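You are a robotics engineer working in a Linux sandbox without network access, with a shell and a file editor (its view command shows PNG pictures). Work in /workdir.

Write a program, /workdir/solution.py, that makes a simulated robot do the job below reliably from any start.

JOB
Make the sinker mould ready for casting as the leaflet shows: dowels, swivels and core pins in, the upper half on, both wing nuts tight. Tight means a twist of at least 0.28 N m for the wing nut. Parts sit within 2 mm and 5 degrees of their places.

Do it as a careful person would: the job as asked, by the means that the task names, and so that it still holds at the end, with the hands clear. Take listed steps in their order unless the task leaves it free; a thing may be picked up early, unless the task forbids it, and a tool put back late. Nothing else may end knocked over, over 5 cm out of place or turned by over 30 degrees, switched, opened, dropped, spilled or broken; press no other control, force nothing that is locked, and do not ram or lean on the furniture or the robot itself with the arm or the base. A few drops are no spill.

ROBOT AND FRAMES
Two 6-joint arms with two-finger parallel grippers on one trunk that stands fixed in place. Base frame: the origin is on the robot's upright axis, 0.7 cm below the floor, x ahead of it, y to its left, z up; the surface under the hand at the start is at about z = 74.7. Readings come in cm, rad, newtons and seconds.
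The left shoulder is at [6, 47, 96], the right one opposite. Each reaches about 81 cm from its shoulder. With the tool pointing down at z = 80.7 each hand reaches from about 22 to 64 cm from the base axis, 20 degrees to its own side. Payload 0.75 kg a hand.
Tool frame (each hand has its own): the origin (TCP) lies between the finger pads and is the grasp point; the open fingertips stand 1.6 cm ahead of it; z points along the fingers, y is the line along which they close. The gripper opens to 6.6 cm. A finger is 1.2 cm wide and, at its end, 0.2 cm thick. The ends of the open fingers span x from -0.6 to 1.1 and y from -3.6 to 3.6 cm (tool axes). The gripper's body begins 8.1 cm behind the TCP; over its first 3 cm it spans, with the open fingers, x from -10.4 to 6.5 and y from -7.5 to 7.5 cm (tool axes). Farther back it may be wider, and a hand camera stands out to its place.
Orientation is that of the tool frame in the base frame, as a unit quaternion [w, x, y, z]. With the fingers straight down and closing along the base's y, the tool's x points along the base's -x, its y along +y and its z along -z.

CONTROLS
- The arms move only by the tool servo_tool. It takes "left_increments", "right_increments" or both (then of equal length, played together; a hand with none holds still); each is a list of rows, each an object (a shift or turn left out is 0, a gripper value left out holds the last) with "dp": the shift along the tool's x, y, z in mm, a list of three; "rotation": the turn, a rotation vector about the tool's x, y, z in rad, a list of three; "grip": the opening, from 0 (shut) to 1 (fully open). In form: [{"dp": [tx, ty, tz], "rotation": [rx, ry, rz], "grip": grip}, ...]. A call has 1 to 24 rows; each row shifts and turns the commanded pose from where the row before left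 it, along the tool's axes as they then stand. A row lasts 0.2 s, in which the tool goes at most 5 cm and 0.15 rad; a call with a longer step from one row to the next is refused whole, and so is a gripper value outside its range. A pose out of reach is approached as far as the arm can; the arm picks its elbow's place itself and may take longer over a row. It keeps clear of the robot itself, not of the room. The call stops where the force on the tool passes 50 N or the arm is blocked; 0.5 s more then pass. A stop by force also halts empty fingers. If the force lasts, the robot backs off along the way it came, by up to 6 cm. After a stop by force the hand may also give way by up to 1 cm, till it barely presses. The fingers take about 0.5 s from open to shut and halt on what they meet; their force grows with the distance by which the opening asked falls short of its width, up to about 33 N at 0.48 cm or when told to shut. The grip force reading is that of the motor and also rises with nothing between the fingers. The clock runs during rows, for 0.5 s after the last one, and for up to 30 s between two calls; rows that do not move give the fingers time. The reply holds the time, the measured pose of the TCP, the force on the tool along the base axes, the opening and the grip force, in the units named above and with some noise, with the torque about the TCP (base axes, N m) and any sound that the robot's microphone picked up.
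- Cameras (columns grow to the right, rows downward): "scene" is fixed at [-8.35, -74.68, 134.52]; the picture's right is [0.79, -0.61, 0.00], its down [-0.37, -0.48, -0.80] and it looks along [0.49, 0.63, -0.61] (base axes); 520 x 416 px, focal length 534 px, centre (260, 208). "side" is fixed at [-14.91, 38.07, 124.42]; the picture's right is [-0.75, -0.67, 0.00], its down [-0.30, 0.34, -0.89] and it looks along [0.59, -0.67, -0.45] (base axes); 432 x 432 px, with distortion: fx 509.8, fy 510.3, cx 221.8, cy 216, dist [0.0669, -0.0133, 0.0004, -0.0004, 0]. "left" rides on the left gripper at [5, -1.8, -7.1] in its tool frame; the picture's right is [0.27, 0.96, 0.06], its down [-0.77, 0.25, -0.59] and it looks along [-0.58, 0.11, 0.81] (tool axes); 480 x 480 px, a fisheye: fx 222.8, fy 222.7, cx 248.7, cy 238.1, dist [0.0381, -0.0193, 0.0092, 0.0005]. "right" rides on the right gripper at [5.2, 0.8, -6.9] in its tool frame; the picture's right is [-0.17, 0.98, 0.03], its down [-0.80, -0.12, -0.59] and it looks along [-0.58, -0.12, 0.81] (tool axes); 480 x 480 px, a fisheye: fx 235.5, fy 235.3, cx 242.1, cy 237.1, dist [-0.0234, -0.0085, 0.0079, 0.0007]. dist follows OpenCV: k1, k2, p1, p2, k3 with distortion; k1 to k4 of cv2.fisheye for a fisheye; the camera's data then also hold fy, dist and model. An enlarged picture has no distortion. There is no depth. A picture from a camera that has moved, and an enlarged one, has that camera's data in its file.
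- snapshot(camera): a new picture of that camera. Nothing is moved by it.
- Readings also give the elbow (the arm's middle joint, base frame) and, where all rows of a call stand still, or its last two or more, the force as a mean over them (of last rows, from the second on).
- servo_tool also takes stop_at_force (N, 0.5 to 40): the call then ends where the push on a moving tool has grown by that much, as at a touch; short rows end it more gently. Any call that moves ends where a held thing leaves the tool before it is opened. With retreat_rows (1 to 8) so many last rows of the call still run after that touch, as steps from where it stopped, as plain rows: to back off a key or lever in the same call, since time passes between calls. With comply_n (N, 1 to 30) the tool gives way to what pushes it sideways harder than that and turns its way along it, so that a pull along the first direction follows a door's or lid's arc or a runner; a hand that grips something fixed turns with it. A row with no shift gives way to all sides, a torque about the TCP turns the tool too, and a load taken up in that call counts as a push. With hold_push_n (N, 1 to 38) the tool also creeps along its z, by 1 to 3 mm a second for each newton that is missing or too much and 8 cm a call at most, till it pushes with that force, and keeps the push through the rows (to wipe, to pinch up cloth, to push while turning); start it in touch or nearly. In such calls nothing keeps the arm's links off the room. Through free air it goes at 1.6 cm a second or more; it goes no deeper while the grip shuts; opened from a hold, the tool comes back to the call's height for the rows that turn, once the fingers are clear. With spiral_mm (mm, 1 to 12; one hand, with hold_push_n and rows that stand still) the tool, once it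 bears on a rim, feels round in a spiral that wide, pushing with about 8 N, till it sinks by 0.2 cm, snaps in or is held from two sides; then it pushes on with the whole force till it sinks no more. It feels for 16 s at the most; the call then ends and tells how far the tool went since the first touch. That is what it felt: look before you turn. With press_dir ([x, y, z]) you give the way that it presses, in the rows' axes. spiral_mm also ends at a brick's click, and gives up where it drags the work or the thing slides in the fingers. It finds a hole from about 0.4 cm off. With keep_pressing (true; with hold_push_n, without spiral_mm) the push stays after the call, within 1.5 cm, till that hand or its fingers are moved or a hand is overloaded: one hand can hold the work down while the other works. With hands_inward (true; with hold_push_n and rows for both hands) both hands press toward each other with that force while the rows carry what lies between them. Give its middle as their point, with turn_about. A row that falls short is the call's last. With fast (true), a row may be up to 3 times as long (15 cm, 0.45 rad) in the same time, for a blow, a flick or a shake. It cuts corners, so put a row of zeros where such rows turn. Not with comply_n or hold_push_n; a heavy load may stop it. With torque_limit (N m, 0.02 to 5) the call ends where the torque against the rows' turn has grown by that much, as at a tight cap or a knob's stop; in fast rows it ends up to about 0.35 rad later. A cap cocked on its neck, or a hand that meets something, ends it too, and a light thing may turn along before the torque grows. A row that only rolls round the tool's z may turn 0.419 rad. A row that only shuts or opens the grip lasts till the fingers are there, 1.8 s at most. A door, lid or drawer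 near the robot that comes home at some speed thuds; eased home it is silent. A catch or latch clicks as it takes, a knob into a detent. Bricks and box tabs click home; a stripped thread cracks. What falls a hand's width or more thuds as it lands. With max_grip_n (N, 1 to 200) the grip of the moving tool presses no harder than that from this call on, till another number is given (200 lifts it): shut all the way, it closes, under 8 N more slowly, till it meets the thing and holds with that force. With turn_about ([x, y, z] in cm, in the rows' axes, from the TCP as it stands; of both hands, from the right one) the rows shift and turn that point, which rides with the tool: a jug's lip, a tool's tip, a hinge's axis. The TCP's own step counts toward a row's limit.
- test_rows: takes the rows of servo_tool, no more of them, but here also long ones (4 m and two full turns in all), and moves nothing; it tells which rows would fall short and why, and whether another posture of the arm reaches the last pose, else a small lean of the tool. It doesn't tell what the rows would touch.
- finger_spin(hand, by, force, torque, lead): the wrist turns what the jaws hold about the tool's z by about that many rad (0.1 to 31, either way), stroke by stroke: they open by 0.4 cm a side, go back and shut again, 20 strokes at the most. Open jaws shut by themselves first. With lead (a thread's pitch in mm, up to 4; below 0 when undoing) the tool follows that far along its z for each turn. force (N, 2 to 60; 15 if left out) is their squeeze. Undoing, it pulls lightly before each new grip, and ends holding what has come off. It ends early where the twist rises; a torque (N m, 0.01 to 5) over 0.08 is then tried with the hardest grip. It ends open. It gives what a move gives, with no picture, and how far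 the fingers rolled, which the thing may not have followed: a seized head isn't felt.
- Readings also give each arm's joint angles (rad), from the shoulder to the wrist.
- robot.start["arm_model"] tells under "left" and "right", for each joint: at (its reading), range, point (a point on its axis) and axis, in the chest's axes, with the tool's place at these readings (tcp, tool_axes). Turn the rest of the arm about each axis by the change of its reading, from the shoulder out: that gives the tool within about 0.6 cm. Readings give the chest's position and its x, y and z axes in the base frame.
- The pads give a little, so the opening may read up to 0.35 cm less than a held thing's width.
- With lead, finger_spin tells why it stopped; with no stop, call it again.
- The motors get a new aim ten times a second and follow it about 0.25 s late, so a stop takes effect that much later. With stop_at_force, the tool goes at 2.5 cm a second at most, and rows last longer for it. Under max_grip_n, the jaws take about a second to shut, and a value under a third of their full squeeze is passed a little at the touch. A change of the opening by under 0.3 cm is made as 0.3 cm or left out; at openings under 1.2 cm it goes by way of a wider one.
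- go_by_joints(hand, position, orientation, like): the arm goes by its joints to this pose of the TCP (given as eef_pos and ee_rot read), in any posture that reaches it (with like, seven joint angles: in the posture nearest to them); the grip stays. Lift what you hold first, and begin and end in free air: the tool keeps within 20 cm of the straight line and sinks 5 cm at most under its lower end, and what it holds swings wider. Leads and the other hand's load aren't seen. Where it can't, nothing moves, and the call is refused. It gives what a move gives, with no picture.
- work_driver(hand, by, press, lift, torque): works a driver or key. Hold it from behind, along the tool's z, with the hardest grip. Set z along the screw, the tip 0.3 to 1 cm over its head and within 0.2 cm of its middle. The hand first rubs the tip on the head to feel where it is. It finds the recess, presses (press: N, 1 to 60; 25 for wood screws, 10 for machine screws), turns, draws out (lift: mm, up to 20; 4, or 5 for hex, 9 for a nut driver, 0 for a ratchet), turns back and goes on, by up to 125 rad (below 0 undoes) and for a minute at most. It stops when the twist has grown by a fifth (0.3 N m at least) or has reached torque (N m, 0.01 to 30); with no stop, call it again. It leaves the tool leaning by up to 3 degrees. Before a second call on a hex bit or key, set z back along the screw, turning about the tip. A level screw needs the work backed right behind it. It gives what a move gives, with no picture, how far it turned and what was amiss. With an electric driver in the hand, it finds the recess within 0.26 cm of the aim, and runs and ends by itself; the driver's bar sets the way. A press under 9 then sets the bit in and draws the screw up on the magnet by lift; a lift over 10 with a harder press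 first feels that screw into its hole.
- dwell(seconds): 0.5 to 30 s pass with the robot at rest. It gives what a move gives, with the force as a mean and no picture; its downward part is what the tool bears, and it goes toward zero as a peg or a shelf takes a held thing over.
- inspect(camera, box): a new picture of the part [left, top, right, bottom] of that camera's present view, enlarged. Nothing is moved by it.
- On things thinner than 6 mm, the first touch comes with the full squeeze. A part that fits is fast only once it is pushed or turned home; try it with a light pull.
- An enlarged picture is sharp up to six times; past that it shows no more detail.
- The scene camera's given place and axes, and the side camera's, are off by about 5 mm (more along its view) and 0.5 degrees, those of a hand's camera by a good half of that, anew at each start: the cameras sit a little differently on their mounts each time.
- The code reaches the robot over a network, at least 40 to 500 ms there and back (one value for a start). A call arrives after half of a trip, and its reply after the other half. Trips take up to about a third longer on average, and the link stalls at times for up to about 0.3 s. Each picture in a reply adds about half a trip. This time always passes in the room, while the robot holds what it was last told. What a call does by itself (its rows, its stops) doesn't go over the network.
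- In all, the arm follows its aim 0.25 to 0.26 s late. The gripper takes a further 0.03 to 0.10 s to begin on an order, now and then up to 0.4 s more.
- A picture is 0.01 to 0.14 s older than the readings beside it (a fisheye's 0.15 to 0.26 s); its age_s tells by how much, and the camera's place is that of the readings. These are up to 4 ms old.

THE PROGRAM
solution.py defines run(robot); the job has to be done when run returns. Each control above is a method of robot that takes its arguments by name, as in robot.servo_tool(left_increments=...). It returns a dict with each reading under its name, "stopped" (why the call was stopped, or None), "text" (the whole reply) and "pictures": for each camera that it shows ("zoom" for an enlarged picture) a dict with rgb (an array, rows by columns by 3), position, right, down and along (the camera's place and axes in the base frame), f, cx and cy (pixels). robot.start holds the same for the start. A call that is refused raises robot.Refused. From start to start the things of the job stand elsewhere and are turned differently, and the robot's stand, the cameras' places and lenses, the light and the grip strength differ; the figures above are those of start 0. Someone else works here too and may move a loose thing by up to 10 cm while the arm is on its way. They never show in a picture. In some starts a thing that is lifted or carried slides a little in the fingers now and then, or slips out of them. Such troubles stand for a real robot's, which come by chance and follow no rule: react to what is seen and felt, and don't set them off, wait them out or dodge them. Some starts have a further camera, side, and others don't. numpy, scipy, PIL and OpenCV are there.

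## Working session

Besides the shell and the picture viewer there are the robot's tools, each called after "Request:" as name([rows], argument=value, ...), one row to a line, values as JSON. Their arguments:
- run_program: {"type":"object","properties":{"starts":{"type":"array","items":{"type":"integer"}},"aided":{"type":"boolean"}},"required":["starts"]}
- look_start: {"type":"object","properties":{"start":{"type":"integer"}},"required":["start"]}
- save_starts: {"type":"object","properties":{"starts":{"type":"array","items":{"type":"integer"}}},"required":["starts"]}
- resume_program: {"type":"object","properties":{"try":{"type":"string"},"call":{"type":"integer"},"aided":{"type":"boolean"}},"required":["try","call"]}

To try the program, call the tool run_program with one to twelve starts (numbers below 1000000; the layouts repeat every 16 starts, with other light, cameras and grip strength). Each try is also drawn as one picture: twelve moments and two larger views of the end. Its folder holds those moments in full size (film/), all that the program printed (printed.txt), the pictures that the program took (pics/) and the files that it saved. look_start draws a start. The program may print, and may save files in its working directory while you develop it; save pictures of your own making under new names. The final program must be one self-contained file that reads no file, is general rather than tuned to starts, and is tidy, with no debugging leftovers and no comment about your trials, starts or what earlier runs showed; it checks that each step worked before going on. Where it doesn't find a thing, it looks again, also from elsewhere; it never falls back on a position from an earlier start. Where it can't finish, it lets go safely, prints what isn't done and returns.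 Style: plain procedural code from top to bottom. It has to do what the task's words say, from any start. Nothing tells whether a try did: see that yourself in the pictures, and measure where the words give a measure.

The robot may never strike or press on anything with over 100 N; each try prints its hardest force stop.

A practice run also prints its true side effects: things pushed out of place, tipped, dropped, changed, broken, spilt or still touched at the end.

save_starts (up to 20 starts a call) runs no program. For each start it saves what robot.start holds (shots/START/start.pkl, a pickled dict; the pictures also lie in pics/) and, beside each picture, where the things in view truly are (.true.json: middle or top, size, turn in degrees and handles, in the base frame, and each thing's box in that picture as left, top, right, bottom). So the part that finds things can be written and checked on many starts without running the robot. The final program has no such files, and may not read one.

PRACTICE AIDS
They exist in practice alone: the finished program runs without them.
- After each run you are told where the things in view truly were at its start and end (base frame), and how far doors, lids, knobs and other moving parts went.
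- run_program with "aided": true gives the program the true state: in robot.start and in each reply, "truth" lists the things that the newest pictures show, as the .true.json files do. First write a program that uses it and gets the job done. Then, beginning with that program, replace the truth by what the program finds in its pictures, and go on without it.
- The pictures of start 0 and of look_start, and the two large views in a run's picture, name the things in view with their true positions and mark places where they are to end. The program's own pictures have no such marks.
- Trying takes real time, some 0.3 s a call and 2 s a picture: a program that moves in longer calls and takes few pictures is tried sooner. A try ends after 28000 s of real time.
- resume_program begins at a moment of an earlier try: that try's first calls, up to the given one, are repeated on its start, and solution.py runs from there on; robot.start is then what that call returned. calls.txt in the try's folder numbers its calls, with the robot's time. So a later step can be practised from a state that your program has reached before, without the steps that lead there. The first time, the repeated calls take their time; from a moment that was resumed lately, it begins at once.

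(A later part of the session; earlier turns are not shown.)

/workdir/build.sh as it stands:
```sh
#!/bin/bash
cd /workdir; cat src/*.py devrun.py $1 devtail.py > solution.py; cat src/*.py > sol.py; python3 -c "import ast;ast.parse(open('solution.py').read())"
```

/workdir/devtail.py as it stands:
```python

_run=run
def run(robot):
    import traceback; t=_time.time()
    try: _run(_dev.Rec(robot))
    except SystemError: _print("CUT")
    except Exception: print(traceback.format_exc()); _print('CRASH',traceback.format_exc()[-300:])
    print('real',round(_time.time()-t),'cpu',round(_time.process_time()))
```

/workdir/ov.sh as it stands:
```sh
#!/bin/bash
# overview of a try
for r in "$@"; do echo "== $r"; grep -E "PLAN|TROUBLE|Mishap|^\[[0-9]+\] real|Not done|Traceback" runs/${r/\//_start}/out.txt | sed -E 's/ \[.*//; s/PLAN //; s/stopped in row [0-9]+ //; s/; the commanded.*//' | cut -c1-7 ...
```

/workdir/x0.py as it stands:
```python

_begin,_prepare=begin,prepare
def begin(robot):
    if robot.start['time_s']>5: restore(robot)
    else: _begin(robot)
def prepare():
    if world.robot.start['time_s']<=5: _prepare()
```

Request:
run_program(starts=[100,101,102,103,104,105,106,107,108,109,110,111])

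```text
start 100: the program ran to its end; ended at 1829 s after 842 calls; force stops 0; side effects: none; picture: runs/046_start100/film.png
truly, at the start (base frame, cm): upper mould half middle [42.2, 12.6, 75.6], turned 2.0 degrees; black dowel pin middle [28.5, 4.1, 76.2], turned 68.0 degrees; black dowel pin middle [48.0, -12.4, 76.8], turned 20.0 degrees; brass swivel middle [57.3, -9.1, 75.2], turned -16.0 degrees; brass swivel middle [36.8, -25.2, 75.2], turned -114.0 degrees; brass swivel middle [49.1, -31.2, 75.2], turned -14.0 degrees; red core pin middle [31.3, -2.0, 75.4], turned 27.0 degrees; red core pin middle [37.1, -15.6, 75.4], turned 164.0 degrees; wing nut middle [42.9, 0.3, 75.7], turned -80.0 degrees; wing nut middle [43.9, -8.9, 75.7], turned 122.0 degrees; dowel block middle [54.3, -25.6, 75.4], turned -30.0 degrees
truly, at the end (base frame, cm): upper mould half middle [51.0, -7.2, 78.5], turned -87.0 degrees; black dowel pin middle [52.5, 0.2, 77.7], turned 138.0 degrees; black dowel pin middle [53.4, -14.5, 77.7], turned 48.0 degrees; brass swivel middle [48.8, -1.5, 77.5], turned -87.0 degrees; brass swivel middle [49.1, -7.4, 77.5], turned 93.0 degrees; brass swivel middle [49.4, -13.2, 77.5], turned 93.0 degrees; red core pin middle [49.5, -10.3, 77.5], turned -87.0 degrees; red core pin middle [49.0, -4.4, 77.5], turned -87.0 degrees; wing nut middle [50.5, 1.3, 80.4], turned 176.0 degrees; wing nut middle [51.5, -15.8, 80.4], turned 98.0 degrees; silver thumb nut middle [42.2, 48.4, 75.7], turned -49.0 degrees; silver thumb nut middle [47.3, 50.5, 75.7], turned -123.0 degrees; red hook tin middle [40.6, -59.8, 75.6], turned -140.0 degrees; blue jig pack middle [50.4, -58.1, 75.6], turned -57.0 degrees; washer rest middle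 [53.9, 61.9, 75.4], turned -140.0 degrees; dowel block middle [54.3, -25.6, 75.4], turned -30.0 degrees
truly, parts that move: white postal box inner wall turns from 90 (shut) to 0 (open) degrees: -0 at the start, -0 to -0 on the way, -0 at the end; white postal box wall top turns from 90 (shut) to 0 (open) degrees: -0 at the start, -0 to -0 on the way, -0 at the end; white postal box right front ear turns from 90 (shut) to 0 (open) degrees: -0 at the start, -0 to -0 on the way, -0 at the end
Mishap: stopped in row 5 (left hand): the held thing left the tool; the commanded pose is now the measured one
Mishap: stopped in row 6 (left hand): the held thing left the tool; the commanded pose is now the measured one
The mould is ready for casting.

start 101: the program ran to its end; ended at 1556 s after 798 calls; force stops 1, the hardest at 54 N; side effects: none; picture: runs/046_start101/film.png
truly, at the start (base frame, cm): upper mould half middle [43.0, 20.7, 75.5], turned 6.0 degrees; black dowel pin middle [38.8, -2.2, 76.1], turned 74.0 degrees; black dowel pin middle [45.6, -11.8, 76.1], turned 77.0 degrees; brass swivel middle [57.2, 6.7, 75.1], turned 128.0 degrees; brass swivel middle [29.7, 13.6, 75.1], turned 80.0 degrees; brass swivel middle [27.3, -0.1, 75.1], turned -55.0 degrees; red core pin middle [36.6, -31.1, 75.3], turned -159.0 degrees; red core pin middle [35.7, -11.1, 75.3], turned 135.0 degrees; wing nut middle [31.2, 3.8, 75.6], turned -134.0 degrees; wing nut middle [52.2, 13.8, 75.6], turned 131.0 degrees; dowel block middle [52.5, -17.9, 75.3], turned -76.0 degrees
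truly, at the end (base frame, cm): upper mould half middle [48.8, 1.8, 78.2], turned -87.0 degrees; black dowel pin middle [50.2, 8.9, 77.4], turned 105.0 degrees; black dowel pin middle [51.0, -5.0, 77.4], turned 109.0 degrees; brass swivel middle [46.9, 1.8, 77.3], turned 96.0 degrees; brass swivel middle [46.7, 7.3, 77.3], turned 94.0 degrees; brass swivel middle [47.4, -3.7, 77.3], turned 94.0 degrees; red core pin middle [47.0, 4.5, 77.3], turned -86.0 degrees; red core pin middle [47.2, -1.0, 77.3], turned -86.0 degrees; wing nut middle [49.3, -6.2, 80.0], turned -123.0 degrees; wing nut middle [48.3, 10.0, 80.0], turned 107.0 degrees; silver thumb nut middle [38.6, 59.6, 75.6], turned -67.0 degrees; red hook tin middle [41.6, -59.3, 75.6], turned -93.0 degrees; silver thumb nut middle [46.0, 58.6, 75.6], turned -131.0 degrees; blue jig pack middle [57.5, -50.0, 75.5], turned 59.0 degrees; white postal box inner wall middle [49.2, -65.5, 74.8], turned to -0.0 degrees (shut 90.0, open 0.0); white postal box right front ear middle [38.1, -73.0, 74.8], turned to -0.0 degrees (shut 90.0, open 0.0)
truly, parts that move: white postal box inner wall turns from 90 (shut) to 0 (open) degrees: -0 at the start, -0 to -0 on the way, -0 at the end; white postal box wall top turns from 90 (shut) to 0 (open) degrees: -0 at the start, -0 to -0 on the way, -0 at the end; white postal box right front ear turns from 90 (shut) to 0 (open) degrees: -0 at the start, -0 to -0 on the way, -0 at the end; white postal box front wall turns from 90 (shut) to 0 (open) degrees: -0 at the start, -0 to -0 on the way, -0 at the end
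Mishap: the swivel is not where it was
Mishap: the swivel is not where it was
Mishap: stopped in row 5 (left hand): the held thing left the tool; the commanded pose is now the measured one
The mould is ready for casting.

start 102: the program ran to its end; ended at 1457 s after 737 calls; force stops 1, the hardest at 50 N; side effects: none; picture: runs/046_start102/film.png
truly, at the start (base frame, cm): upper mould half middle [46.8, 10.3, 74.2], turned -11.0 degrees; black dowel pin middle [41.9, -12.9, 74.8], turned -3.0 degrees; black dowel pin middle [60.3, -28.9, 74.8], turned 151.0 degrees; brass swivel middle [58.2, -22.2, 73.7], turned 140.0 degrees; brass swivel middle [28.4, -21.2, 73.7], turned -73.0 degrees; brass swivel middle [61.2, -35.7, 73.7], turned -136.0 degrees; red core pin middle [44.7, -7.7, 74.0], turned -115.0 degrees; red core pin middle [38.0, -19.0, 74.0], turned -131.0 degrees; wing nut middle [31.0, -5.4, 74.3], turned -104.0 degrees; wing nut middle [30.3, -16.6, 74.3], turned 163.0 degrees; dowel block middle [51.5, -31.0, 74.0], turned -53.0 degrees; leaflet middle [81.1, -12.9, 86.5], turned -104.0 degrees
truly, at the end (base frame, cm): upper mould half middle [53.8, -10.7, 77.1], turned -104.0 degrees; black dowel pin middle [53.8, -18.5, 76.3], turned -108.0 degrees; black dowel pin middle [57.5, -3.9, 76.3], turned 121.0 degrees; brass swivel middle [51.9, -10.2, 76.2], turned -104.0 degrees; brass swivel middle [50.4, -16.0, 76.2], turned 76.0 degrees; brass swivel middle [53.3, -4.4, 76.2], turned -104.0 degrees; red core pin middle [52.7, -7.3, 76.2], turned -104.0 degrees; red core pin middle [51.3, -13.2, 76.2], turned -104.0 degrees; wing nut middle [51.6, -19.3, 79.1], turned 121.0 degrees; wing nut middle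 [55.9, -2.2, 79.1], turned -52.0 degrees; red hook tin middle [25.1, -57.6, 74.1], turned -57.0 degrees; blue jig pack middle [34.7, -69.2, 74.1], turned 21.0 degrees; dowel block middle [51.5, -31.0, 74.0], turned -53.0 degrees; silver thumb nut middle [60.3, 45.6, 74.3], turned -154.0 degrees; silver thumb nut middle [67.2, 44.3, 74.3], turned -99.0 degrees; white postal box right front ear middle [26.3, -81.2, 73.4], turned to -0.0 degrees (shut 90.0, open 0.0)
truly, parts that move: white postal box right front ear turns from 90 (shut) to 0 (open) degrees: -0 at the start, -0 to -0 on the way, -0 at the end
The mould is ready for casting.

start 103: the program ran to its end; ended at 1390 s after 717 calls; force stops 0; side effects: none; picture: runs/046_start103/film.png
truly, at the start (base frame, cm): upper mould half middle [46.9, 3.9, 74.1], turned 94.0 degrees; black dowel pin middle [31.9, -35.3, 74.7], turned 159.0 degrees; black dowel pin middle [43.4, -26.1, 75.3], turned 74.0 degrees; brass swivel middle [30.0, -24.1, 73.6], turned -149.0 degrees; brass swivel middle [32.6, -3.3, 73.6], turned -69.0 degrees; brass swivel middle [38.5, -52.4, 73.6], turned 16.0 degrees; red core pin middle [35.1, -19.4, 73.8], turned 149.0 degrees; red core pin middle [30.6, -61.7, 73.8], turned 139.0 degrees; wing nut middle [40.4, -10.8, 74.2], turned 61.0 degrees; wing nut middle [59.3, -15.5, 74.2], turned 83.0 degrees; dowel block middle [45.3, -43.3, 73.8], turned -147.0 degrees; leaflet middle [74.7, -26.7, 86.4], turned -106.0 degrees; silver thumb nut middle [55.1, 34.0, 74.0], turned -162.0 degrees
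truly, at the end (base frame, cm): upper mould half middle [47.7, -23.1, 77.0], turned -105.0 degrees; black dowel pin middle [47.7, -31.2, 76.2], turned 120.0 degrees; black dowel pin middle [51.7, -16.3, 76.2], turned 33.0 degrees; brass swivel middle [45.8, -22.7, 76.1], turned -105.0 degrees; brass swivel middle [47.4, -16.8, 76.1], turned 75.0 degrees; brass swivel middle [44.4, -28.6, 76.1], turned 75.0 degrees; red core pin middle [46.7, -19.7, 76.0], turned -105.0 degrees; red core pin middle [45.2, -25.7, 76.0], turned -105.0 degrees; wing nut middle [45.4, -31.9, 79.0], turned -110.0 degrees; wing nut middle [50.1, -14.6, 79.0], turned -168.0 degrees; dowel block middle [45.3, -43.3, 73.8], turned -147.0 degrees; silver thumb nut middle [55.1, 34.0, 74.0], turned -162.0 degrees; red hook tin middle [18.6, -70.0, 74.0], turned -118.0 degrees; washer rest middle [64.9, 51.2, 73.8], turned -78.0 degrees; silver thumb nut middle [62.8, 31.3, 74.0], turned -79.0 degrees; blue jig pack middle [31.7, -79.5, 74.0], turned -28.0 degrees
truly, parts that move: white postal box inner wall turns from 90 (shut) to 0 (open) degrees: -0 at the start, -0 to -0 on the way, -0 at the end; white postal box wall top turns from 90 (shut) to 0 (open) degrees: -0 at the start, -0 to -0 on the way, -0 at the end; white postal box front wall turns from 90 (shut) to 0 (open) degrees: -0 at the start, -0 to -0 on the way, -0 at the end
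The mould is ready for casting.

start 104: the program ran to its end; ended at 1463 s after 597 calls; force stops 1, the hardest at 53 N; side effects: none; picture: runs/046_start104/film.png
truly, at the start (base frame, cm): upper mould half middle [57.2, 22.7, 74.1], turned -10.0 degrees; black dowel pin middle [41.2, 2.8, 74.7], turned -54.0 degrees; black dowel pin middle [39.8, -5.0, 74.7], turned -135.0 degrees; brass swivel middle [61.2, 4.2, 73.7], turned 158.0 degrees; brass swivel middle [39.4, 10.8, 73.7], turned 14.0 degrees; brass swivel middle [39.8, -8.1, 73.7], turned 73.0 degrees; red core pin middle [31.5, -20.1, 73.9], turned 144.0 degrees; red core pin middle [44.0, -23.0, 73.9], turned -157.0 degrees; wing nut middle [48.6, -14.8, 74.2], turned 76.0 degrees; wing nut middle [42.9, -15.9, 74.2], turned 55.0 degrees; dowel block middle [54.1, -18.5, 74.8], turned -94.0 degrees
truly, at the end (base frame, cm): upper mould half middle [57.2, 22.7, 74.1], turned -10.0 degrees; black dowel pin middle [55.3, 7.1, 76.1], turned -49.0 degrees; black dowel pin middle [54.3, -6.8, 76.1], turned -171.0 degrees; brass swivel middle [61.2, 4.2, 73.7], turned 158.0 degrees; brass swivel middle [51.6, 6.0, 75.9], turned -93.0 degrees; brass swivel middle [50.7, -5.1, 75.9], turned 85.0 degrees; red core pin middle [31.5, -20.1, 73.9], turned 144.0 degrees; red core pin middle [44.0, -23.0, 73.9], turned -157.0 degrees; wing nut middle [48.6, -14.8, 74.2], turned 76.0 degrees; wing nut middle [42.9, -15.9, 74.2], turned 55.0 degrees; red hook tin middle [31.7, -52.7, 74.1], turned -96.0 degrees; silver thumb nut middle [50.9, 59.4, 74.2], turned -84.0 degrees; blue jig pack middle [54.0, -54.3, 74.1], turned 21.0 degrees; white postal box right front ear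 middle [40.4, -66.5, 73.4], turned to -0.0 degrees (shut 90.0, open 0.0); silver thumb nut middle [56.1, 56.6, 74.2], turned -143.0 degrees; white postal box inner wall middle [53.7, -66.3, 73.4], turned to -0.0 degrees (shut 90.0, open 0.0)
truly, parts that move: white postal box right front ear turns from 90 (shut) to 0 (open) degrees: -0 at the start, -0 to -0 on the way, -0 at the end; white postal box inner wall turns from 90 (shut) to 0 (open) degrees: -0 at the start, -0 to -0 on the way, -0 at the end; white postal box wall top turns from 90 (shut) to 0 (open) degrees: -0 at the start, -0 to -0 on the way, -0 at the end; white postal box right side turns from 90 (shut) to 0 (open) degrees: -0 at the start, -0 to -0 on the way, -0 at the end; white postal box front wall turns from 90 (shut) to 0 (open) degrees: -0 at the start, -0 to -0 on the way, -0 at the end
Mishap: no hand can bring the swivel to its place
Mishap: no hand can bring the swivel to its place
Mishap: no hand can bring the swivel to its place
Mishap: no hand can bring the swivel to its place
Mishap: no hand can bring the swivel to its place
Mishap: no hand can bring the swivel to its place
Mishap: no hand can bring the swivel to its place
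Mishap: no hand can bring the swivel to its place
Mishap: no hand can bring the swivel to its place
Mishap: no hand can bring the swivel to its place
Mishap: no hand can bring the swivel to its place
Mishap: no hand can bring the swivel to its place
Mishap: no hand can bring the swivel to its place
Mishap: no hand can bring the swivel to its place
Mishap: no hand can bring the swivel to its place
Mishap: no hand can bring the swivel to its place
Mishap: no hand can bring the swivel to its place
Mishap: no hand can bring the swivel to its place
Mishap: no hand can bring the swivel to its place
Mishap: no hand can bring the swivel to its place
Mishap: no hand can bring the swivel to its place
Mishap: no hand can bring the swivel to its place
Mishap: no hand can bring the swivel to its place
Mishap: no hand can bring the swivel to its place
Not done: not every swivel is in place

start 105: the program ran to its end; ended at 1578 s after 697 calls; force stops 0; side effects: none; picture: runs/046_start105/film.png
truly, at the start (base frame, cm): upper mould half middle [25.4, 33.2, 74.1], turned -58.0 degrees; black dowel pin middle [32.2, -9.0, 74.7], turned 55.0 degrees; black dowel pin middle [49.3, 17.4, 74.7], turned -126.0 degrees; brass swivel middle [51.2, 6.3, 73.6], turned 85.0 degrees; brass swivel middle [36.2, -16.1, 73.6], turned -139.0 degrees; brass swivel middle [36.7, -23.7, 73.6], turned 42.0 degrees; red core pin middle [25.4, 5.9, 73.9], turned -146.0 degrees; red core pin middle [29.2, -18.2, 73.9], turned -84.0 degrees; wing nut middle [23.8, -5.8, 74.2], turned -93.0 degrees; wing nut middle [55.5, -17.1, 74.2], turned 171.0 degrees; dowel block middle [47.7, -9.1, 73.9], turned -133.0 degrees; leaflet middle [65.8, 17.1, 86.5], turned -79.0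 degrees
truly, at the end (base frame, cm): upper mould half middle [39.8, 10.5, 76.8], turned -76.0 degrees; black dowel pin middle [43.3, 4.1, 76.0], turned -5.0 degrees; black dowel pin middle [39.8, 17.8, 76.0], turned -171.0 degrees; brass swivel middle [36.6, 15.5, 75.9], turned 105.0 degrees; brass swivel middle [39.4, 4.6, 75.9], turned 104.0 degrees; brass swivel middle [38.0, 10.1, 75.9], turned -76.0 degrees; red core pin middle [37.4, 12.8, 75.9], turned -75.0 degrees; red core pin middle [38.8, 7.4, 75.9], turned -76.0 degrees; wing nut middle [37.8, 18.5, 78.6], turned -123.0 degrees; wing nut middle [41.8, 2.5, 78.6], turned -142.0 degrees; red hook tin middle [42.4, -48.9, 74.0], turned -106.0 degrees; silver thumb nut middle [24.0, 65.2, 74.2], turned -43.0 degrees; blue jig pack middle [55.8, -44.8, 74.1], turned 61.0 degrees; white postal box right front ear middle [48.0, -64.4, 73.4], turned to -0.0 degrees (shut 90.0, open 0.0); silver thumb nut middle [19.6, 65.3, 74.2], turned -102.0 degrees; white postal box right side middle [44.7, -74.7, 73.4], turned to 0.0 degrees (shut 90.0, open 0.0)
truly, parts that move: white postal box right front ear turns from 90 (shut) to 0 (open) degrees: -0 at the start, -0 to -0 on the way, -0 at the end; white postal box right side turns from 90 (shut) to 0 (open) degrees: 0 at the start, 0 to 0 on the way, 0 at the end; white postal box inner wall turns from 90 (shut) to 0 (open) degrees: 0 at the start, 0 to 0 on the way, 0 at the end; white postal box wall top turns from 90 (shut) to 0 (open) degrees: -0 at the start, -0 to -0 on the way, -0 at the end
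The mould is ready for casting.

start 106: the program ran to its end; ended at 1449 s after 725 calls; force stops 1, the hardest at 52 N; side effects: none; picture: runs/046_start106/film.png
truly, at the start (base frame, cm): upper mould half middle [48.8, 24.9, 73.9], turned 74.0 degrees; black dowel pin middle [25.8, -15.2, 74.4], turned 16.0 degrees; black dowel pin middle [47.3, 8.7, 75.0], turned 169.0 degrees; brass swivel middle [56.6, 8.4, 73.4], turned 124.0 degrees; brass swivel middle [43.4, 8.3, 73.4], turned -163.0 degrees; brass swivel middle [38.3, 0.6, 73.4], turned -95.0 degrees; red core pin middle [37.4, -25.6, 73.7], turned 156.0 degrees; red core pin middle [30.9, 8.4, 73.7], turned 20.0 degrees; wing nut middle [39.6, -10.0, 74.0], turned 44.0 degrees; wing nut middle [39.3, 14.2, 74.0], turned -21.0 degrees; dowel block middle [49.9, -17.4, 73.7], turned -78.0 degrees; red hook tin middle [29.4, -44.5, 73.9], turned -154.0 degrees; leaflet middle [71.4, -9.5, 86.3], turned -90.0 degrees
truly, at the end (base frame, cm): upper mould half middle [50.3, 2.0, 76.5], turned -98.0 degrees; black dowel pin middle [51.0, -4.9, 75.7], turned -143.0 degrees; black dowel pin middle [53.0, 8.5, 75.7], turned 108.0 degrees; brass swivel middle [48.5, 2.3, 75.6], turned 81.0 degrees; brass swivel middle [49.4, 7.6, 75.6], turned 82.0 degrees; brass swivel middle [47.7, -3.0, 75.6], turned -99.0 degrees; red core pin middle [48.2, -0.4, 75.6], turned -99.0 degrees; red core pin middle [49.0, 5.0, 75.6], turned -99.0 degrees; wing nut middle [49.1, -5.7, 78.2], turned 125.0 degrees; wing nut middle [51.4, 9.8, 78.2], turned 38.0 degrees; red hook tin middle [29.4, -44.5, 73.9], turned -154.0 degrees; blue jig pack middle [37.9, -57.2, 73.9], turned 8.0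 degrees; white postal box inner wall middle [36.4, -64.0, 73.2], turned to -0.0 degrees (shut 90.0, open 0.0); white postal box wall top middle [36.0, -67.1, 73.2], turned to -0.0 degrees (shut 90.0, open 0.0); silver thumb nut middle [53.2, 58.6, 74.0], turned -97.0 degrees; white postal box front wall middle [35.5, -70.3, 73.2], turned to -0.0 degrees (shut 90.0, open 0.0)
truly, parts that move: white postal box inner wall turns from 90 (shut) to 0 (open) degrees: -0 at the start, -0 to -0 on the way, -0 at the end; white postal box wall top turns from 90 (shut) to 0 (open) degrees: -0 at the start, -0 to -0 on the way, -0 at the end; white postal box front wall turns from 90 (shut) to 0 (open) degrees: -0 at the start, -0 to -0 on the way, -0 at the end; white postal box right front ear turns from 90 (shut) to 0 (open) degrees: -0 at the start, -0 to -0 on the way, -0 at the end
The mould is ready for casting.

start 107: the program ran to its end; ended at 1560 s after 734 calls; force stops 1, the hardest at 53 N; side effects: none; picture: runs/046_start107/film.png
truly, at the start (base frame, cm): upper mould half middle [39.0, 36.6, 74.9], turned 149.0 degrees; black dowel pin middle [34.3, 16.3, 76.1], turned -10.0 degrees; black dowel pin middle [33.0, -0.2, 75.5], turned -73.0 degrees; brass swivel middle [26.0, -2.7, 74.4], turned -12.0 degrees; brass swivel middle [39.1, -4.1, 74.4], turned 127.0 degrees; brass swivel middle [24.9, 34.7, 74.4], turned 135.0 degrees; red core pin middle [47.9, -18.7, 74.7], turned 167.0 degrees; red core pin middle [38.4, -22.6, 74.7], turned 121.0 degrees; wing nut middle [30.0, 23.6, 75.0], turned 137.0 degrees; wing nut middle [46.0, 11.5, 75.0], turned 82.0 degrees; dowel block middle [47.2, -3.3, 74.7], turned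 -56.0 degrees; red hook tin middle [35.8, -35.2, 74.7], turned -50.0 degrees; leaflet middle [64.1, 8.1, 87.2], turned -77.0 degrees
truly, at the end (base frame, cm): upper mould half middle [39.9, 15.1, 77.8], turned -81.0 degrees; black dowel pin middle [40.6, 23.0, 77.0], turned -36.0 degrees; black dowel pin middle [43.1, 7.9, 77.0], turned 25.0 degrees; brass swivel middle [37.0, 20.8, 76.8], turned -80.0 degrees; brass swivel middle [37.9, 14.8, 76.8], turned 100.0 degrees; brass swivel middle [38.9, 8.9, 76.8], turned -81.0 degrees; red core pin middle [37.5, 17.8, 76.8], turned -80.0 degrees; red core pin middle [38.6, 11.9, 76.8], turned -81.0 degrees; wing nut middle [38.5, 24.0, 79.8], turned 94.0 degrees; wing nut middle [41.3, 6.4, 79.8], turned -83.0 degrees; red hook tin middle [35.8, -35.2, 74.7], turned -50.0 degrees; blue jig pack middle [46.9, -44.7, 74.8], turned -17.0 degrees; white postal box inner wall middle [43.0, -58.1, 74.1], turned to -0.0 degrees (shut 90.0, open 0.0); white postal box wall top middle [44.4, -60.9, 74.1], turned to -0.0 degrees (shut 90.0, open 0.0); white postal box front wall middle [45.8, -63.8, 74.1], turned to -0.0 degrees (shut 90.0, open 0.0); white postal box right front ear middle [35.6, -69.3, 74.1], turned to -0.0 degrees (shut 90.0, open 0.0)
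truly, parts that move: white postal box inner wall turns from 90 (shut) to 0 (open) degrees: -0 at the start, -0 to -0 on the way, -0 at the end; white postal box wall top turns from 90 (shut) to 0 (open) degrees: -0 at the start, -0 to -0 on the way, -0 at the end; white postal box front wall turns from 90 (shut) to 0 (open) degrees: -0 at the start, -0 to -0 on the way, -0 at the end; white postal box right front ear turns from 90 (shut) to 0 (open) degrees: -0 at the start, -0 to -0 on the way, -0 at the end; white postal box left front ear turns from 90 (shut) to 0 (open) degrees: -0 at the start, -0 to -0 on the way, -0 at the end
The mould is ready for casting.

start 108: the program ran to its end; ended at 1990 s after 825 calls; force stops 1, the hardest at 52 N; side effects: mould nut was turned back after it was tightened; picture: runs/046_start108/film.png
truly, at the start (base frame, cm): upper mould half middle [50.4, 19.2, 74.2], turned -13.0 degrees; black dowel pin middle [51.3, -32.6, 74.8], turned 49.0 degrees; black dowel pin middle [30.8, -10.8, 74.8], turned 111.0 degrees; brass swivel middle [59.7, -12.7, 73.8], turned -158.0 degrees; brass swivel middle [60.6, -18.8, 73.8], turned -73.0 degrees; brass swivel middle [59.1, -7.0, 73.8], turned -17.0 degrees; red core pin middle [45.3, -18.1, 74.0], turned -17.0 degrees; red core pin middle [33.9, -30.4, 74.0], turned 67.0 degrees; wing nut middle [43.6, 12.6, 74.3], turned 73.0 degrees; wing nut middle [61.2, 2.0, 74.3], turned -91.0 degrees; dowel block middle [53.1, -24.3, 74.0], turned -51.0 degrees
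truly, at the end (base frame, cm): 
Mishap: the swivel is not where it was
The mould is ready for casting.

start 109: the program ran to its end; ended at 1825 s after 826 calls; force stops 0; side effects: none; picture: runs/046_start109/film.png
truly, at the start (base frame, cm): upper mould half middle [24.0, 4.9, 74.8], turned 55.0 degrees; black dowel pin middle [31.6, 2.2, 75.4], turned -99.0 degrees; black dowel pin middle [33.8, -11.7, 75.4], turned 43.0 degrees; brass swivel middle [39.5, -16.7, 74.3], turned -137.0 degrees; brass swivel middle [50.9, 0.0, 74.3], turned 169.0 degrees; brass swivel middle [39.9, -24.1, 74.3], turned -103.0 degrees; red core pin middle [32.2, -32.8, 74.6], turned 21.0 degrees; red core pin middle [25.6, -5.9, 74.6], turned -80.0 degrees; wing nut middle [46.0, 7.9, 74.9], turned -133.0 degrees; wing nut middle [35.7, -18.1, 74.9], turned 93.0 degrees; dowel block middle [47.0, -16.2, 74.6], turned -39.0 degrees; blue jig pack middle [48.0, -49.8, 74.7], turned 46.0 degrees; red hook tin middle [35.3, -49.9, 74.8], turned -87.0 degrees; leaflet middle [67.9, 7.0, 87.2], turned -88.0 degrees
truly, at the end (base frame, cm): upper mould half middle [40.5, 2.0, 77.5], turned -80.0 degrees; black dowel pin middle [41.1, 9.2, 76.7], turned -35.0 degrees; black dowel pin middle [43.5, -4.6, 76.7], turned -76.0 degrees; brass swivel middle [39.6, -3.8, 76.6], turned -80.0 degrees; brass swivel middle [38.7, 1.6, 76.6], turned 100.0 degrees; brass swivel middle [37.7, 7.1, 76.6], turned -80.0 degrees; red core pin middle [39.3, -1.1, 76.6], turned -80.0 degrees; red core pin middle [38.3, 4.4, 76.6], turned -80.0 degrees; wing nut middle [39.1, 10.0, 79.3], turned 50.0 degrees; wing nut middle [41.9, -6.1, 79.3], turned 53.0 degrees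; red hook tin middle [35.3, -49.9, 74.8], turned -87.0 degrees; silver thumb nut middle [29.8, 57.0, 74.9], turned -67.0 degrees; blue jig pack middle [48.0, -49.8, 74.7], turned 46.0 degrees; silver thumb nut middle [23.7, 57.5, 74.9], turned -21.0 degrees; white postal box inner wall middle [49.3, -69.4, 74.1], turned to 0.0 degrees (shut 90.0, open 0.0); washer rest middle [29.9, 74.4, 74.6], turned -80.0 degrees
truly, parts that move: white postal box inner wall turns from 90 (shut) to 0 (open) degrees: 0 at the start, 0 to 0 on the way, 0 at the end; white postal box right front ear turns from 90 (shut) to 0 (open) degrees: -0 at the start, -0 to -0 on the way, -0 at the end; white postal box wall top turns from 90 (shut) to 0 (open) degrees: -0 at the start, -0 to -0 on the way, -0 at the end; white postal box front wall turns from 90 (shut) to 0 (open) degrees: -0 at the start, -0 to -0 on the way, -0 at the end
Mishap: stopped in row 10 (left hand): the held thing left the tool; the commanded pose is now the measured one
Mishap: no hand can bring the swivel to its place
Mishap: stopped in row 6 (right hand): the held thing left the tool; the commanded pose is now the measured one
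The mould is ready for casting.

start 110: the program ran to its end; ended at 1681 s after 792 calls; force stops 0; side effects: none; picture: runs/046_start110/film.png
truly, at the start (base frame, cm): upper mould half middle [55.8, 24.6, 74.0], turned -100.0 degrees; black dowel pin middle [38.6, -30.4, 74.6], turned -115.0 degrees; black dowel pin middle [50.8, -14.1, 74.6], turned -166.0 degrees; brass swivel middle [39.2, 8.1, 73.5], turned 98.0 degrees; brass swivel middle [36.8, -16.3, 73.5], turned -76.0 degrees; brass swivel middle [31.8, -2.4, 73.5], turned 165.0 degrees; red core pin middle [44.1, -27.8, 73.8], turned 73.0 degrees; red core pin middle [56.9, 1.7, 73.8], turned -172.0 degrees; wing nut middle [40.1, -2.5, 74.1], turned 138.0 degrees; wing nut middle [44.2, -15.9, 74.1], turned 43.0 degrees; dowel block middle [54.6, -19.4, 73.8], turned 132.0 degrees
truly, at the end (base frame, cm): upper mould half middle [51.3, -0.7, 77.0], turned -91.0 degrees; black dowel pin middle [53.2, -8.6, 76.1], turned -162.0 degrees; black dowel pin middle [53.3, 7.1, 76.1], turned 134.0 degrees; brass swivel middle [49.2, 5.6, 76.0], turned 87.0 degrees; brass swivel middle [49.1, -0.7, 76.0], turned -90.0 degrees; brass swivel middle [49.1, -6.9, 76.0], turned -90.0 degrees; red core pin middle [49.2, -3.8, 76.0], turned -91.0 degrees; red core pin middle [49.3, 2.4, 76.0], turned -90.0 degrees; wing nut middle [51.3, 8.5, 79.0], turned 74.0 degrees; wing nut middle [51.1, -9.8, 79.0], turned -13.0 degrees; red hook tin middle [34.0, -56.6, 73.8], turned -79.0 degrees; silver thumb nut middle [43.9, 56.0, 74.0], turned -78.0 degrees; blue jig pack middle [47.8, -58.3, 73.9], turned -54.0 degrees; silver thumb nut middle [51.5, 55.1, 74.0], turned -76.0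 degrees; white postal box inner wall middle [38.2, -68.4, 73.2], turned to -0.0 degrees (shut 90.0, open 0.0); white postal box wall top middle [38.6, -71.6, 73.2], turned to -0.0 degrees (shut 90.0, open 0.0)
truly, parts that move: white postal box inner wall turns from 90 (shut) to 0 (open) degrees: -0 at the start, -0 to -0 on the way, -0 at the end; white postal box wall top turns from 90 (shut) to 0 (open) degrees: -0 at the start, -0 to -0 on the way, -0 at the end; white postal box front wall turns from 90 (shut) to 0 (open) degrees: -0 at the start, -0 to -0 on the way, -0 at the end; white postal box right front ear turns from 90 (shut) to 0 (open) degrees: -0 at the start, -0 to -0 on the way, -0 at the end; white postal box left front ear turns from 90 (shut) to 0 (open) degrees: -0 at the start, -0 to -0 on the way, -0 at the end
Mishap: the core pin is not where it was
The mould is ready for casting.

start 111: the program ran to its end; ended at 1684 s after 772 calls; force stops 1, the hardest at 52 N; side effects: none; picture: runs/046_start111/film.png
truly, at the start (base frame, cm): upper mould half middle [49.6, 26.1, 75.4], turned -35.0 degrees; black dowel pin middle [29.9, 5.4, 76.0], turned 163.0 degrees; black dowel pin middle [37.1, 5.4, 76.0], turned 0.0 degrees; brass swivel middle [38.5, 16.6, 74.9], turned -128.0 degrees; brass swivel middle [29.0, -7.8, 74.9], turned -156.0 degrees; brass swivel middle [30.4, 22.2, 74.9], turned -66.0 degrees; red core pin middle [45.9, -28.3, 75.2], turned -138.0 degrees; red core pin middle [34.6, -9.3, 75.2], turned 7.0 degrees; wing nut middle [47.9, -2.1, 75.5], turned 60.0 degrees; wing nut middle [53.4, 12.5, 75.5], turned -87.0 degrees; dowel block middle [43.5, -16.2, 75.2], turned -151.0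 degrees; red hook tin middle [25.7, -43.1, 75.3], turned -66.0 degrees; leaflet middle [70.2, 5.0, 87.7], turned -94.0 degrees
truly, at the end (base frame, cm): upper mould half middle [44.5, 4.8, 78.2], turned -100.0 degrees; black dowel pin middle [45.2, -2.9, 77.4], turned 88.0 degrees; black dowel pin middle [47.7, 11.8, 77.4], turned 61.0 degrees; brass swivel middle [42.6, 5.1, 77.3], turned -100.0 degrees; brass swivel middle [41.6, -0.7, 77.3], turned -100.0 degrees; brass swivel middle [43.6, 11.0, 77.3], turned -100.0 degrees; red core pin middle [42.3, 2.2, 77.3], turned -100.0 degrees; red core pin middle [43.2, 8.0, 77.3], turned -99.0 degrees; wing nut middle [43.1, -3.8, 80.2], turned 6.0 degrees; wing nut middle [46.0, 13.3, 80.2], turned -148.0 degrees; blue jig pack middle [37.3, -49.4, 75.4], turned -51.0 degrees; red hook tin middle [25.7, -43.1, 75.3], turned -66.0 degrees; white postal box inner wall middle [29.1, -60.9, 74.6], turned to -0.0 degrees (shut 90.0, open 0.0); white postal box wall top middle [28.6, -64.0, 74.6], turned to -0.0 degrees (shut 90.0, open 0.0); silver thumb nut middle [47.3, 63.1, 75.4], turned -60.0 degrees; silver thumb nut middle [52.9, 60.5, 75.4], turned -109.0 degrees
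truly, parts that move: white postal box inner wall turns from 90 (shut) to 0 (open) degrees: -0 at the start, -0 to -0 on the way, -0 at the end; white postal box wall top turns from 90 (shut) to 0 (open) degrees: -0 at the start, -0 to -0 on the way, -0 at the end; white postal box front wall turns from 90 (shut) to 0 (open) degrees: -0 at the start, -0 to -0 on the way, -0 at the end; white postal box left front ear turns from 90 (shut) to 0 (open) degrees: -0 at the start, -0 to -0 on the way, -0 at the end
The mould is ready for casting.
```

```bash
cd /workdir; ls runs/046_start108 | head; head -5 runs/046_start108/calls.txt | cut -c1-300; tail -215 runs/046_start108/calls.txt | cut -c1-150 | awk 'NR%1==0' | tail -215 | head -120
```

```text
calls.txt
film
film.png
pics
printed.txt
solution.py
1 3.4 s servo_tool
2 7.5 s servo_tool
3 7.9 s inspect
4 12.5 s servo_tool
5 12.9 s inspect
611 1570.1 s servo_tool
612 1570.6 s inspect
613 1573.5 s servo_tool
614 1575.3 s servo_tool
615 1578.7 s servo_tool
616 1580.0 s servo_tool
617 1581.9 s servo_tool
618 1582.3 s inspect
619 1585.0 s servo_tool
620 1586.9 s servo_tool
621 1589.0 s servo_tool
622 1590.9 s servo_tool
623 1593.8 s servo_tool
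624 1595.1 s servo_tool
625 1597.0 s servo_tool
626 1597.5 s inspect
627 1600.5 s servo_tool
628 1602.2 s servo_tool
629 1604.1 s servo_tool
630 1606.0 s servo_tool
631 1609.0 s servo_tool
632 1610.5 s servo_tool
633 1612.2 s servo_tool
634 1612.6 s inspect
635 1615.5 s servo_tool
636 1617.2 s servo_tool
637 1619.1 s servo_tool
638 1621.1 s servo_tool
639 1623.0 s servo_tool
640 1625.9 s servo_tool
641 1627.3 s servo_tool
642 1629.0 s servo_tool
643 1629.4 s inspect
644 1632.2 s servo_tool
645 1634.3 s servo_tool
646 1636.2 s servo_tool
647 1639.2 s servo_tool
648 1640.5 s servo_tool
649 1642.3 s servo_tool
650 1642.8 s inspect
651 1645.9 s servo_tool
652 1647.8 s servo_tool
653 1649.7 s servo_tool
654 1652.6 s servo_tool
655 1654.0 s servo_tool
656 1655.7 s servo_tool
657 1656.1 s inspect
658 1659.2 s servo_tool
659 1661.2 s servo_tool
660 1664.2 s servo_tool
661 1665.5 s servo_tool
662 1667.4 s servo_tool
663 1667.8 s inspect
664 1671.0 s servo_tool
665 1672.8 s servo_tool
666 1674.8 s servo_tool
667 1677.7 s servo_tool
668 1679.2 s servo_tool
669 1681.1 s servo_tool
670 1681.6 s inspect
671 1684.5 s servo_tool
672 1686.4 s servo_tool
673 1688.4 s servo_tool
674 1690.2 s servo_tool
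675 1693.2 s servo_tool
676 1694.6 s servo_tool
677 1696.5 s servo_tool
678 1696.9 s inspect
679 1699.9 s servo_tool
680 1701.8 s servo_tool
681 1703.7 s servo_tool
682 1705.6 s servo_tool
683 1707.5 s servo_tool
684 1710.6 s servo_tool
685 1712.1 s servo_tool
686 1713.7 s servo_tool
687 1714.9 s servo_tool
688 1716.0 s servo_tool
689 1718.0 s servo_tool
690 1718.4 s inspect
691 1721.4 s servo_tool
692 1723.2 s servo_tool
693 1725.1 s servo_tool
694 1726.8 s servo_tool
695 1728.4 s servo_tool
696 1729.9 s servo_tool
697 1731.4 s servo_tool
698 1733.2 s servo_tool
699 1734.4 s servo_tool
700 1736.2 s servo_tool
701 1749.4 s servo_tool
702 1754.9 s servo_tool
703 1755.4 s inspect
704 1758.0 s servo_tool
705 1758.4 s inspect
706 1760.0 s servo_tool
707 1762.0 s servo_tool
708 1763.9 s servo_tool
709 1766.2 s servo_tool
710 1768.2 s servo_tool
711 1769.5 s servo_tool
712 1771.6 s servo_tool
713 1772.0 s inspect
714 1778.4 s servo_tool
715 1778.8 s inspect
716 1779.4 s inspect
717 1781.3 s servo_tool
718 1783.2 s servo_tool
719 1785.2 s servo_tool
720 1786.7 s servo_tool
721 1788.6 s servo_tool
722 1790.5 s servo_tool
723 1792.2 s servo_tool
724 1796.4 s servo_tool
725 1798.1 s servo_tool
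726 1799.5 s servo_tool
727 1801.8 s servo_tool
728 1804.3 s servo_tool
729 1804.7 s inspect
730 1807.7 s servo_tool
```

View /workdir/runs/046_start108/film.png

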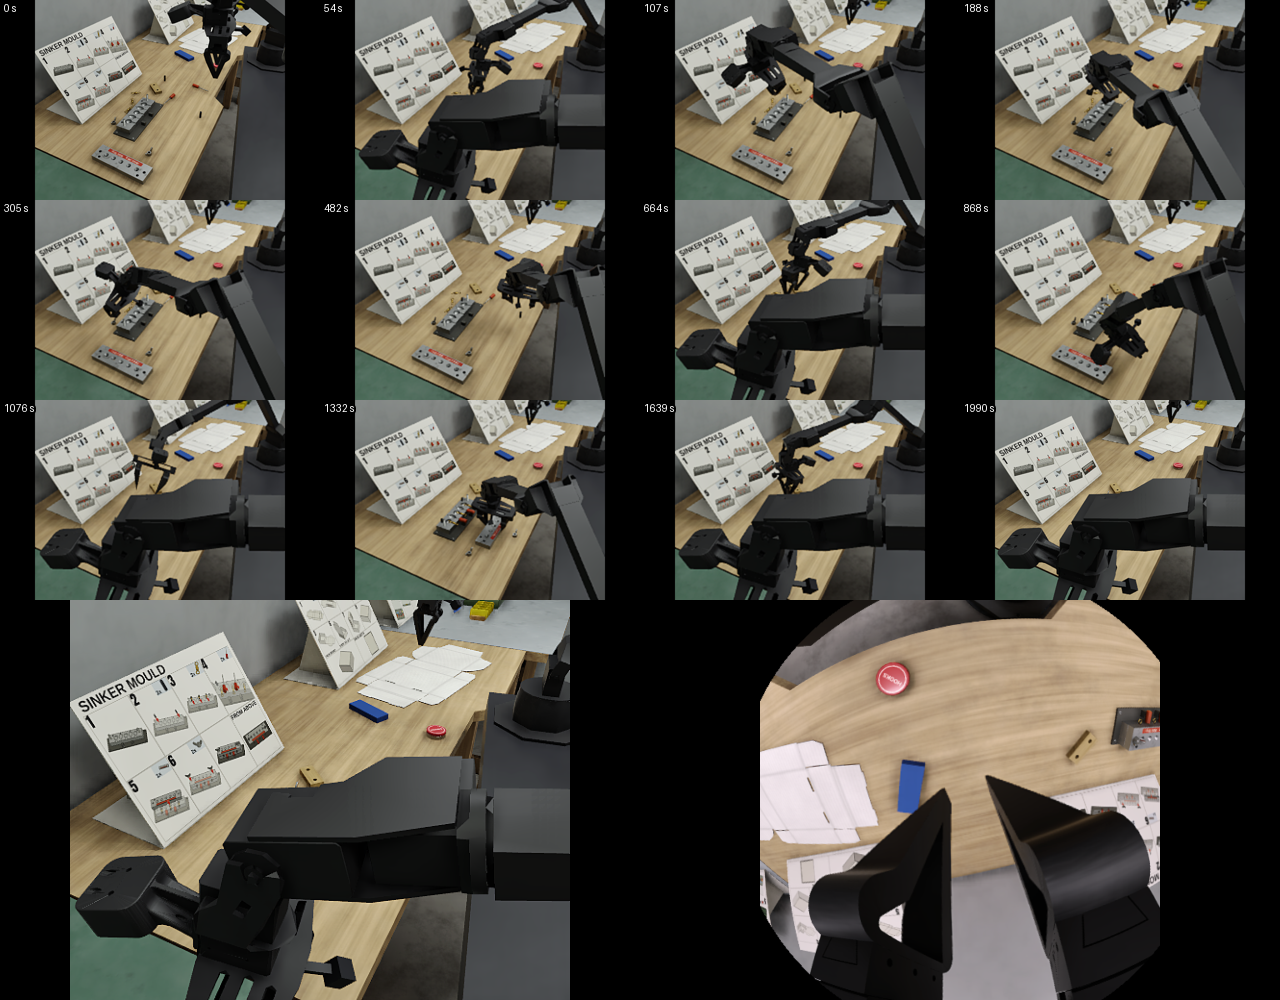

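```bash
cd /workdir && ./build.sh x0.py && tail -42 runs/046_start108/calls.txt | awk '{printf "%s %.1f %s\n",$1,$2-p,$4; p=$2}' | tr '\n' ';'; ./ov.sh 045/56 044/40
```

```text
784 1911.8 servo_tool;785 0.4 inspect;786 3.0 servo_tool;787 1.9 servo_tool;788 3.1 servo_tool;789 1.4 servo_tool;790 1.1 servo_tool;791 1.9 servo_tool;792 0.4 inspect;793 3.0 servo_tool;794 1.8 servo_tool;795 3.9 servo_tool;796 1.8 servo_tool;797 1.2 servo_tool;798 2.1 servo_tool;799 0.4 inspect;800 3.0 servo_tool;801 1.6 servo_tool;802 2.0 servo_tool;803 3.2 servo_tool;804 1.5 servo_tool;805 1.5 servo_tool;806 2.0 servo_tool;807 1.2 servo_tool;808 1.3 servo_tool;809 1.8 servo_tool;810 0.4 inspect;811 3.0 servo_tool;812 2.0 servo_tool;813 1.9 servo_tool;814 1.9 servo_tool;815 2.0 servo_tool;816 1.6 servo_tool;817 1.5 servo_tool;818 2.1 servo_tool;819 2.0 servo_tool;820 1.6 servo_tool;821 1.5 servo_tool;822 1.5 servo_tool;823 1.3 servo_tool;824 2.3 servo_tool;825 4.5 servo_tool;== 045/56
[118] dowel left 0.19 final 0.75 | [171] dowel right 0.19 final 0.75 | [237] swivel right 0.28 final 4.21 | [269] swivel left 0.32 final 4.21 | [298] swivel left 12.06 final 4.21 | [323] core pin right 0.28 final 1.34 | [355] core pin right 1.08 final 1.34 | [426] upper half left 2.95 relay 5.37 | [473] upper half left 1.0 final 5.37 | [516] wing nut right 0.12 final 1.58 | [519] TROUBLE the wing nut has turned | [522] wing nut right 0.12 final 1.58 | [638] wing nut right 1.43 relay 1.58 | [657] wing nut left 0.13 final 1.58 | [768] real 1594 cpu 138 | 
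== 044/40
[123] dowel left 0.19 final 0.75 | [176] dowel right 0.19 final 0.75 | [258] swivel left 0.12 final 0.83 | [292] swivel right 0.2 final 0.83 | [324] swivel left 11.8 final 4.21 | [361] core pin right 0.28 final 1.34 | [389] core pin right 1.09 final 1.34 | [456] upper half left 2.71 relay 5.37 | [505] upper half right 0.76 final 5.37 | [541] wing nut right 0.13 final 1.58 | [661] wing nut right 1.43 relay 1.58 | [679] wing nut left 0.13 final 1.58 | [797] real 1606 cpu 143 | 
```

Request:
run_program(starts=[104,108], aided=true)

```text
start 104: the program ran to its end; ended at 1328 s after 575 calls; force stops 2, the hardest at 52 N; side effects: none; picture: runs/047_start104/film.png
truly, at the start (base frame, cm): upper mould half middle [57.2, 22.7, 74.1], turned -10.0 degrees; black dowel pin middle [41.2, 2.8, 74.7], turned -54.0 degrees; black dowel pin middle [39.8, -5.0, 74.7], turned -135.0 degrees; brass swivel middle [61.2, 4.2, 73.7], turned 158.0 degrees; brass swivel middle [39.4, 10.8, 73.7], turned 14.0 degrees; brass swivel middle [39.8, -8.1, 73.7], turned 73.0 degrees; red core pin middle [31.5, -20.1, 73.9], turned 144.0 degrees; red core pin middle [44.0, -23.0, 73.9], turned -157.0 degrees; wing nut middle [48.6, -14.8, 74.2], turned 76.0 degrees; wing nut middle [42.9, -15.9, 74.2], turned 55.0 degrees; dowel block middle [54.1, -18.5, 74.8], turned -94.0 degrees
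truly, at the end (base frame, cm): upper mould half middle [57.2, 22.7, 74.1], turned -10.0 degrees; black dowel pin middle [55.4, 7.1, 76.1], turned -17.0 degrees; black dowel pin middle [54.3, -6.8, 76.1], turned 160.0 degrees; brass swivel middle [61.2, 4.2, 73.7], turned 158.0 degrees; brass swivel middle [51.7, 6.0, 75.9], turned -94.0 degrees; brass swivel middle [50.8, -5.1, 75.9], turned 85.0 degrees; red core pin middle [31.5, -20.1, 73.9], turned 144.0 degrees; red core pin middle [44.0, -23.0, 73.9], turned -157.0 degrees; wing nut middle [48.6, -14.8, 74.2], turned 76.0 degrees; wing nut middle [42.9, -15.9, 74.2], turned 55.0 degrees; red hook tin middle [31.7, -52.7, 74.1], turned -96.0 degrees; silver thumb nut middle [50.9, 59.4, 74.2], turned -84.0 degrees; blue jig pack middle [54.0, -54.3, 74.1], turned 21.0 degrees; white postal box right front ear middle [40.4, -66.5, 73.4], turned to -0.0 degrees (shut 90.0, open 0.0); silver thumb nut middle [56.1, 56.6, 74.2], turned -143.0 degrees; white postal box inner wall middle [53.7, -66.3, 73.4], turned to -0.0 degrees (shut 90.0, open 0.0)
truly, parts that move: white postal box right front ear turns from 90 (shut) to 0 (open) degrees: -0 at the start, -0 to -0 on the way, -0 at the end; white postal box inner wall turns from 90 (shut) to 0 (open) degrees: -0 at the start, -0 to -0 on the way, -0 at the end; white postal box wall top turns from 90 (shut) to 0 (open) degrees: -0 at the start, -0 to -0 on the way, -0 at the end; white postal box right side turns from 90 (shut) to 0 (open) degrees: -0 at the start, -0 to -0 on the way, -0 at the end; white postal box front wall turns from 90 (shut) to 0 (open) degrees: -0 at the start, -0 to -0 on the way, -0 at the end
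Not done: no loose swivel is to be seen

start 108: the program ran to its end; ended at 1950 s after 819 calls; force stops 0; side effects: none; picture: runs/047_start108/film.png
truly, at the start (base frame, cm): upper mould half middle [50.4, 19.2, 74.2], turned -13.0 degrees; black dowel pin middle [51.3, -32.6, 74.8], turned 49.0 degrees; black dowel pin middle [30.8, -10.8, 74.8], turned 111.0 degrees; brass swivel middle [59.7, -12.7, 73.8], turned -158.0 degrees; brass swivel middle [60.6, -18.8, 73.8], turned -73.0 degrees; brass swivel middle [59.1, -7.0, 73.8], turned -17.0 degrees; red core pin middle [45.3, -18.1, 74.0], turned -17.0 degrees; red core pin middle [33.9, -30.4, 74.0], turned 67.0 degrees; wing nut middle [43.6, 12.6, 74.3], turned 73.0 degrees; wing nut middle [61.2, 2.0, 74.3], turned -91.0 degrees; dowel block middle [53.1, -24.3, 74.0], turned -51.0 degrees
truly, at the end (base frame, cm): 
The mould is ready for casting.
```

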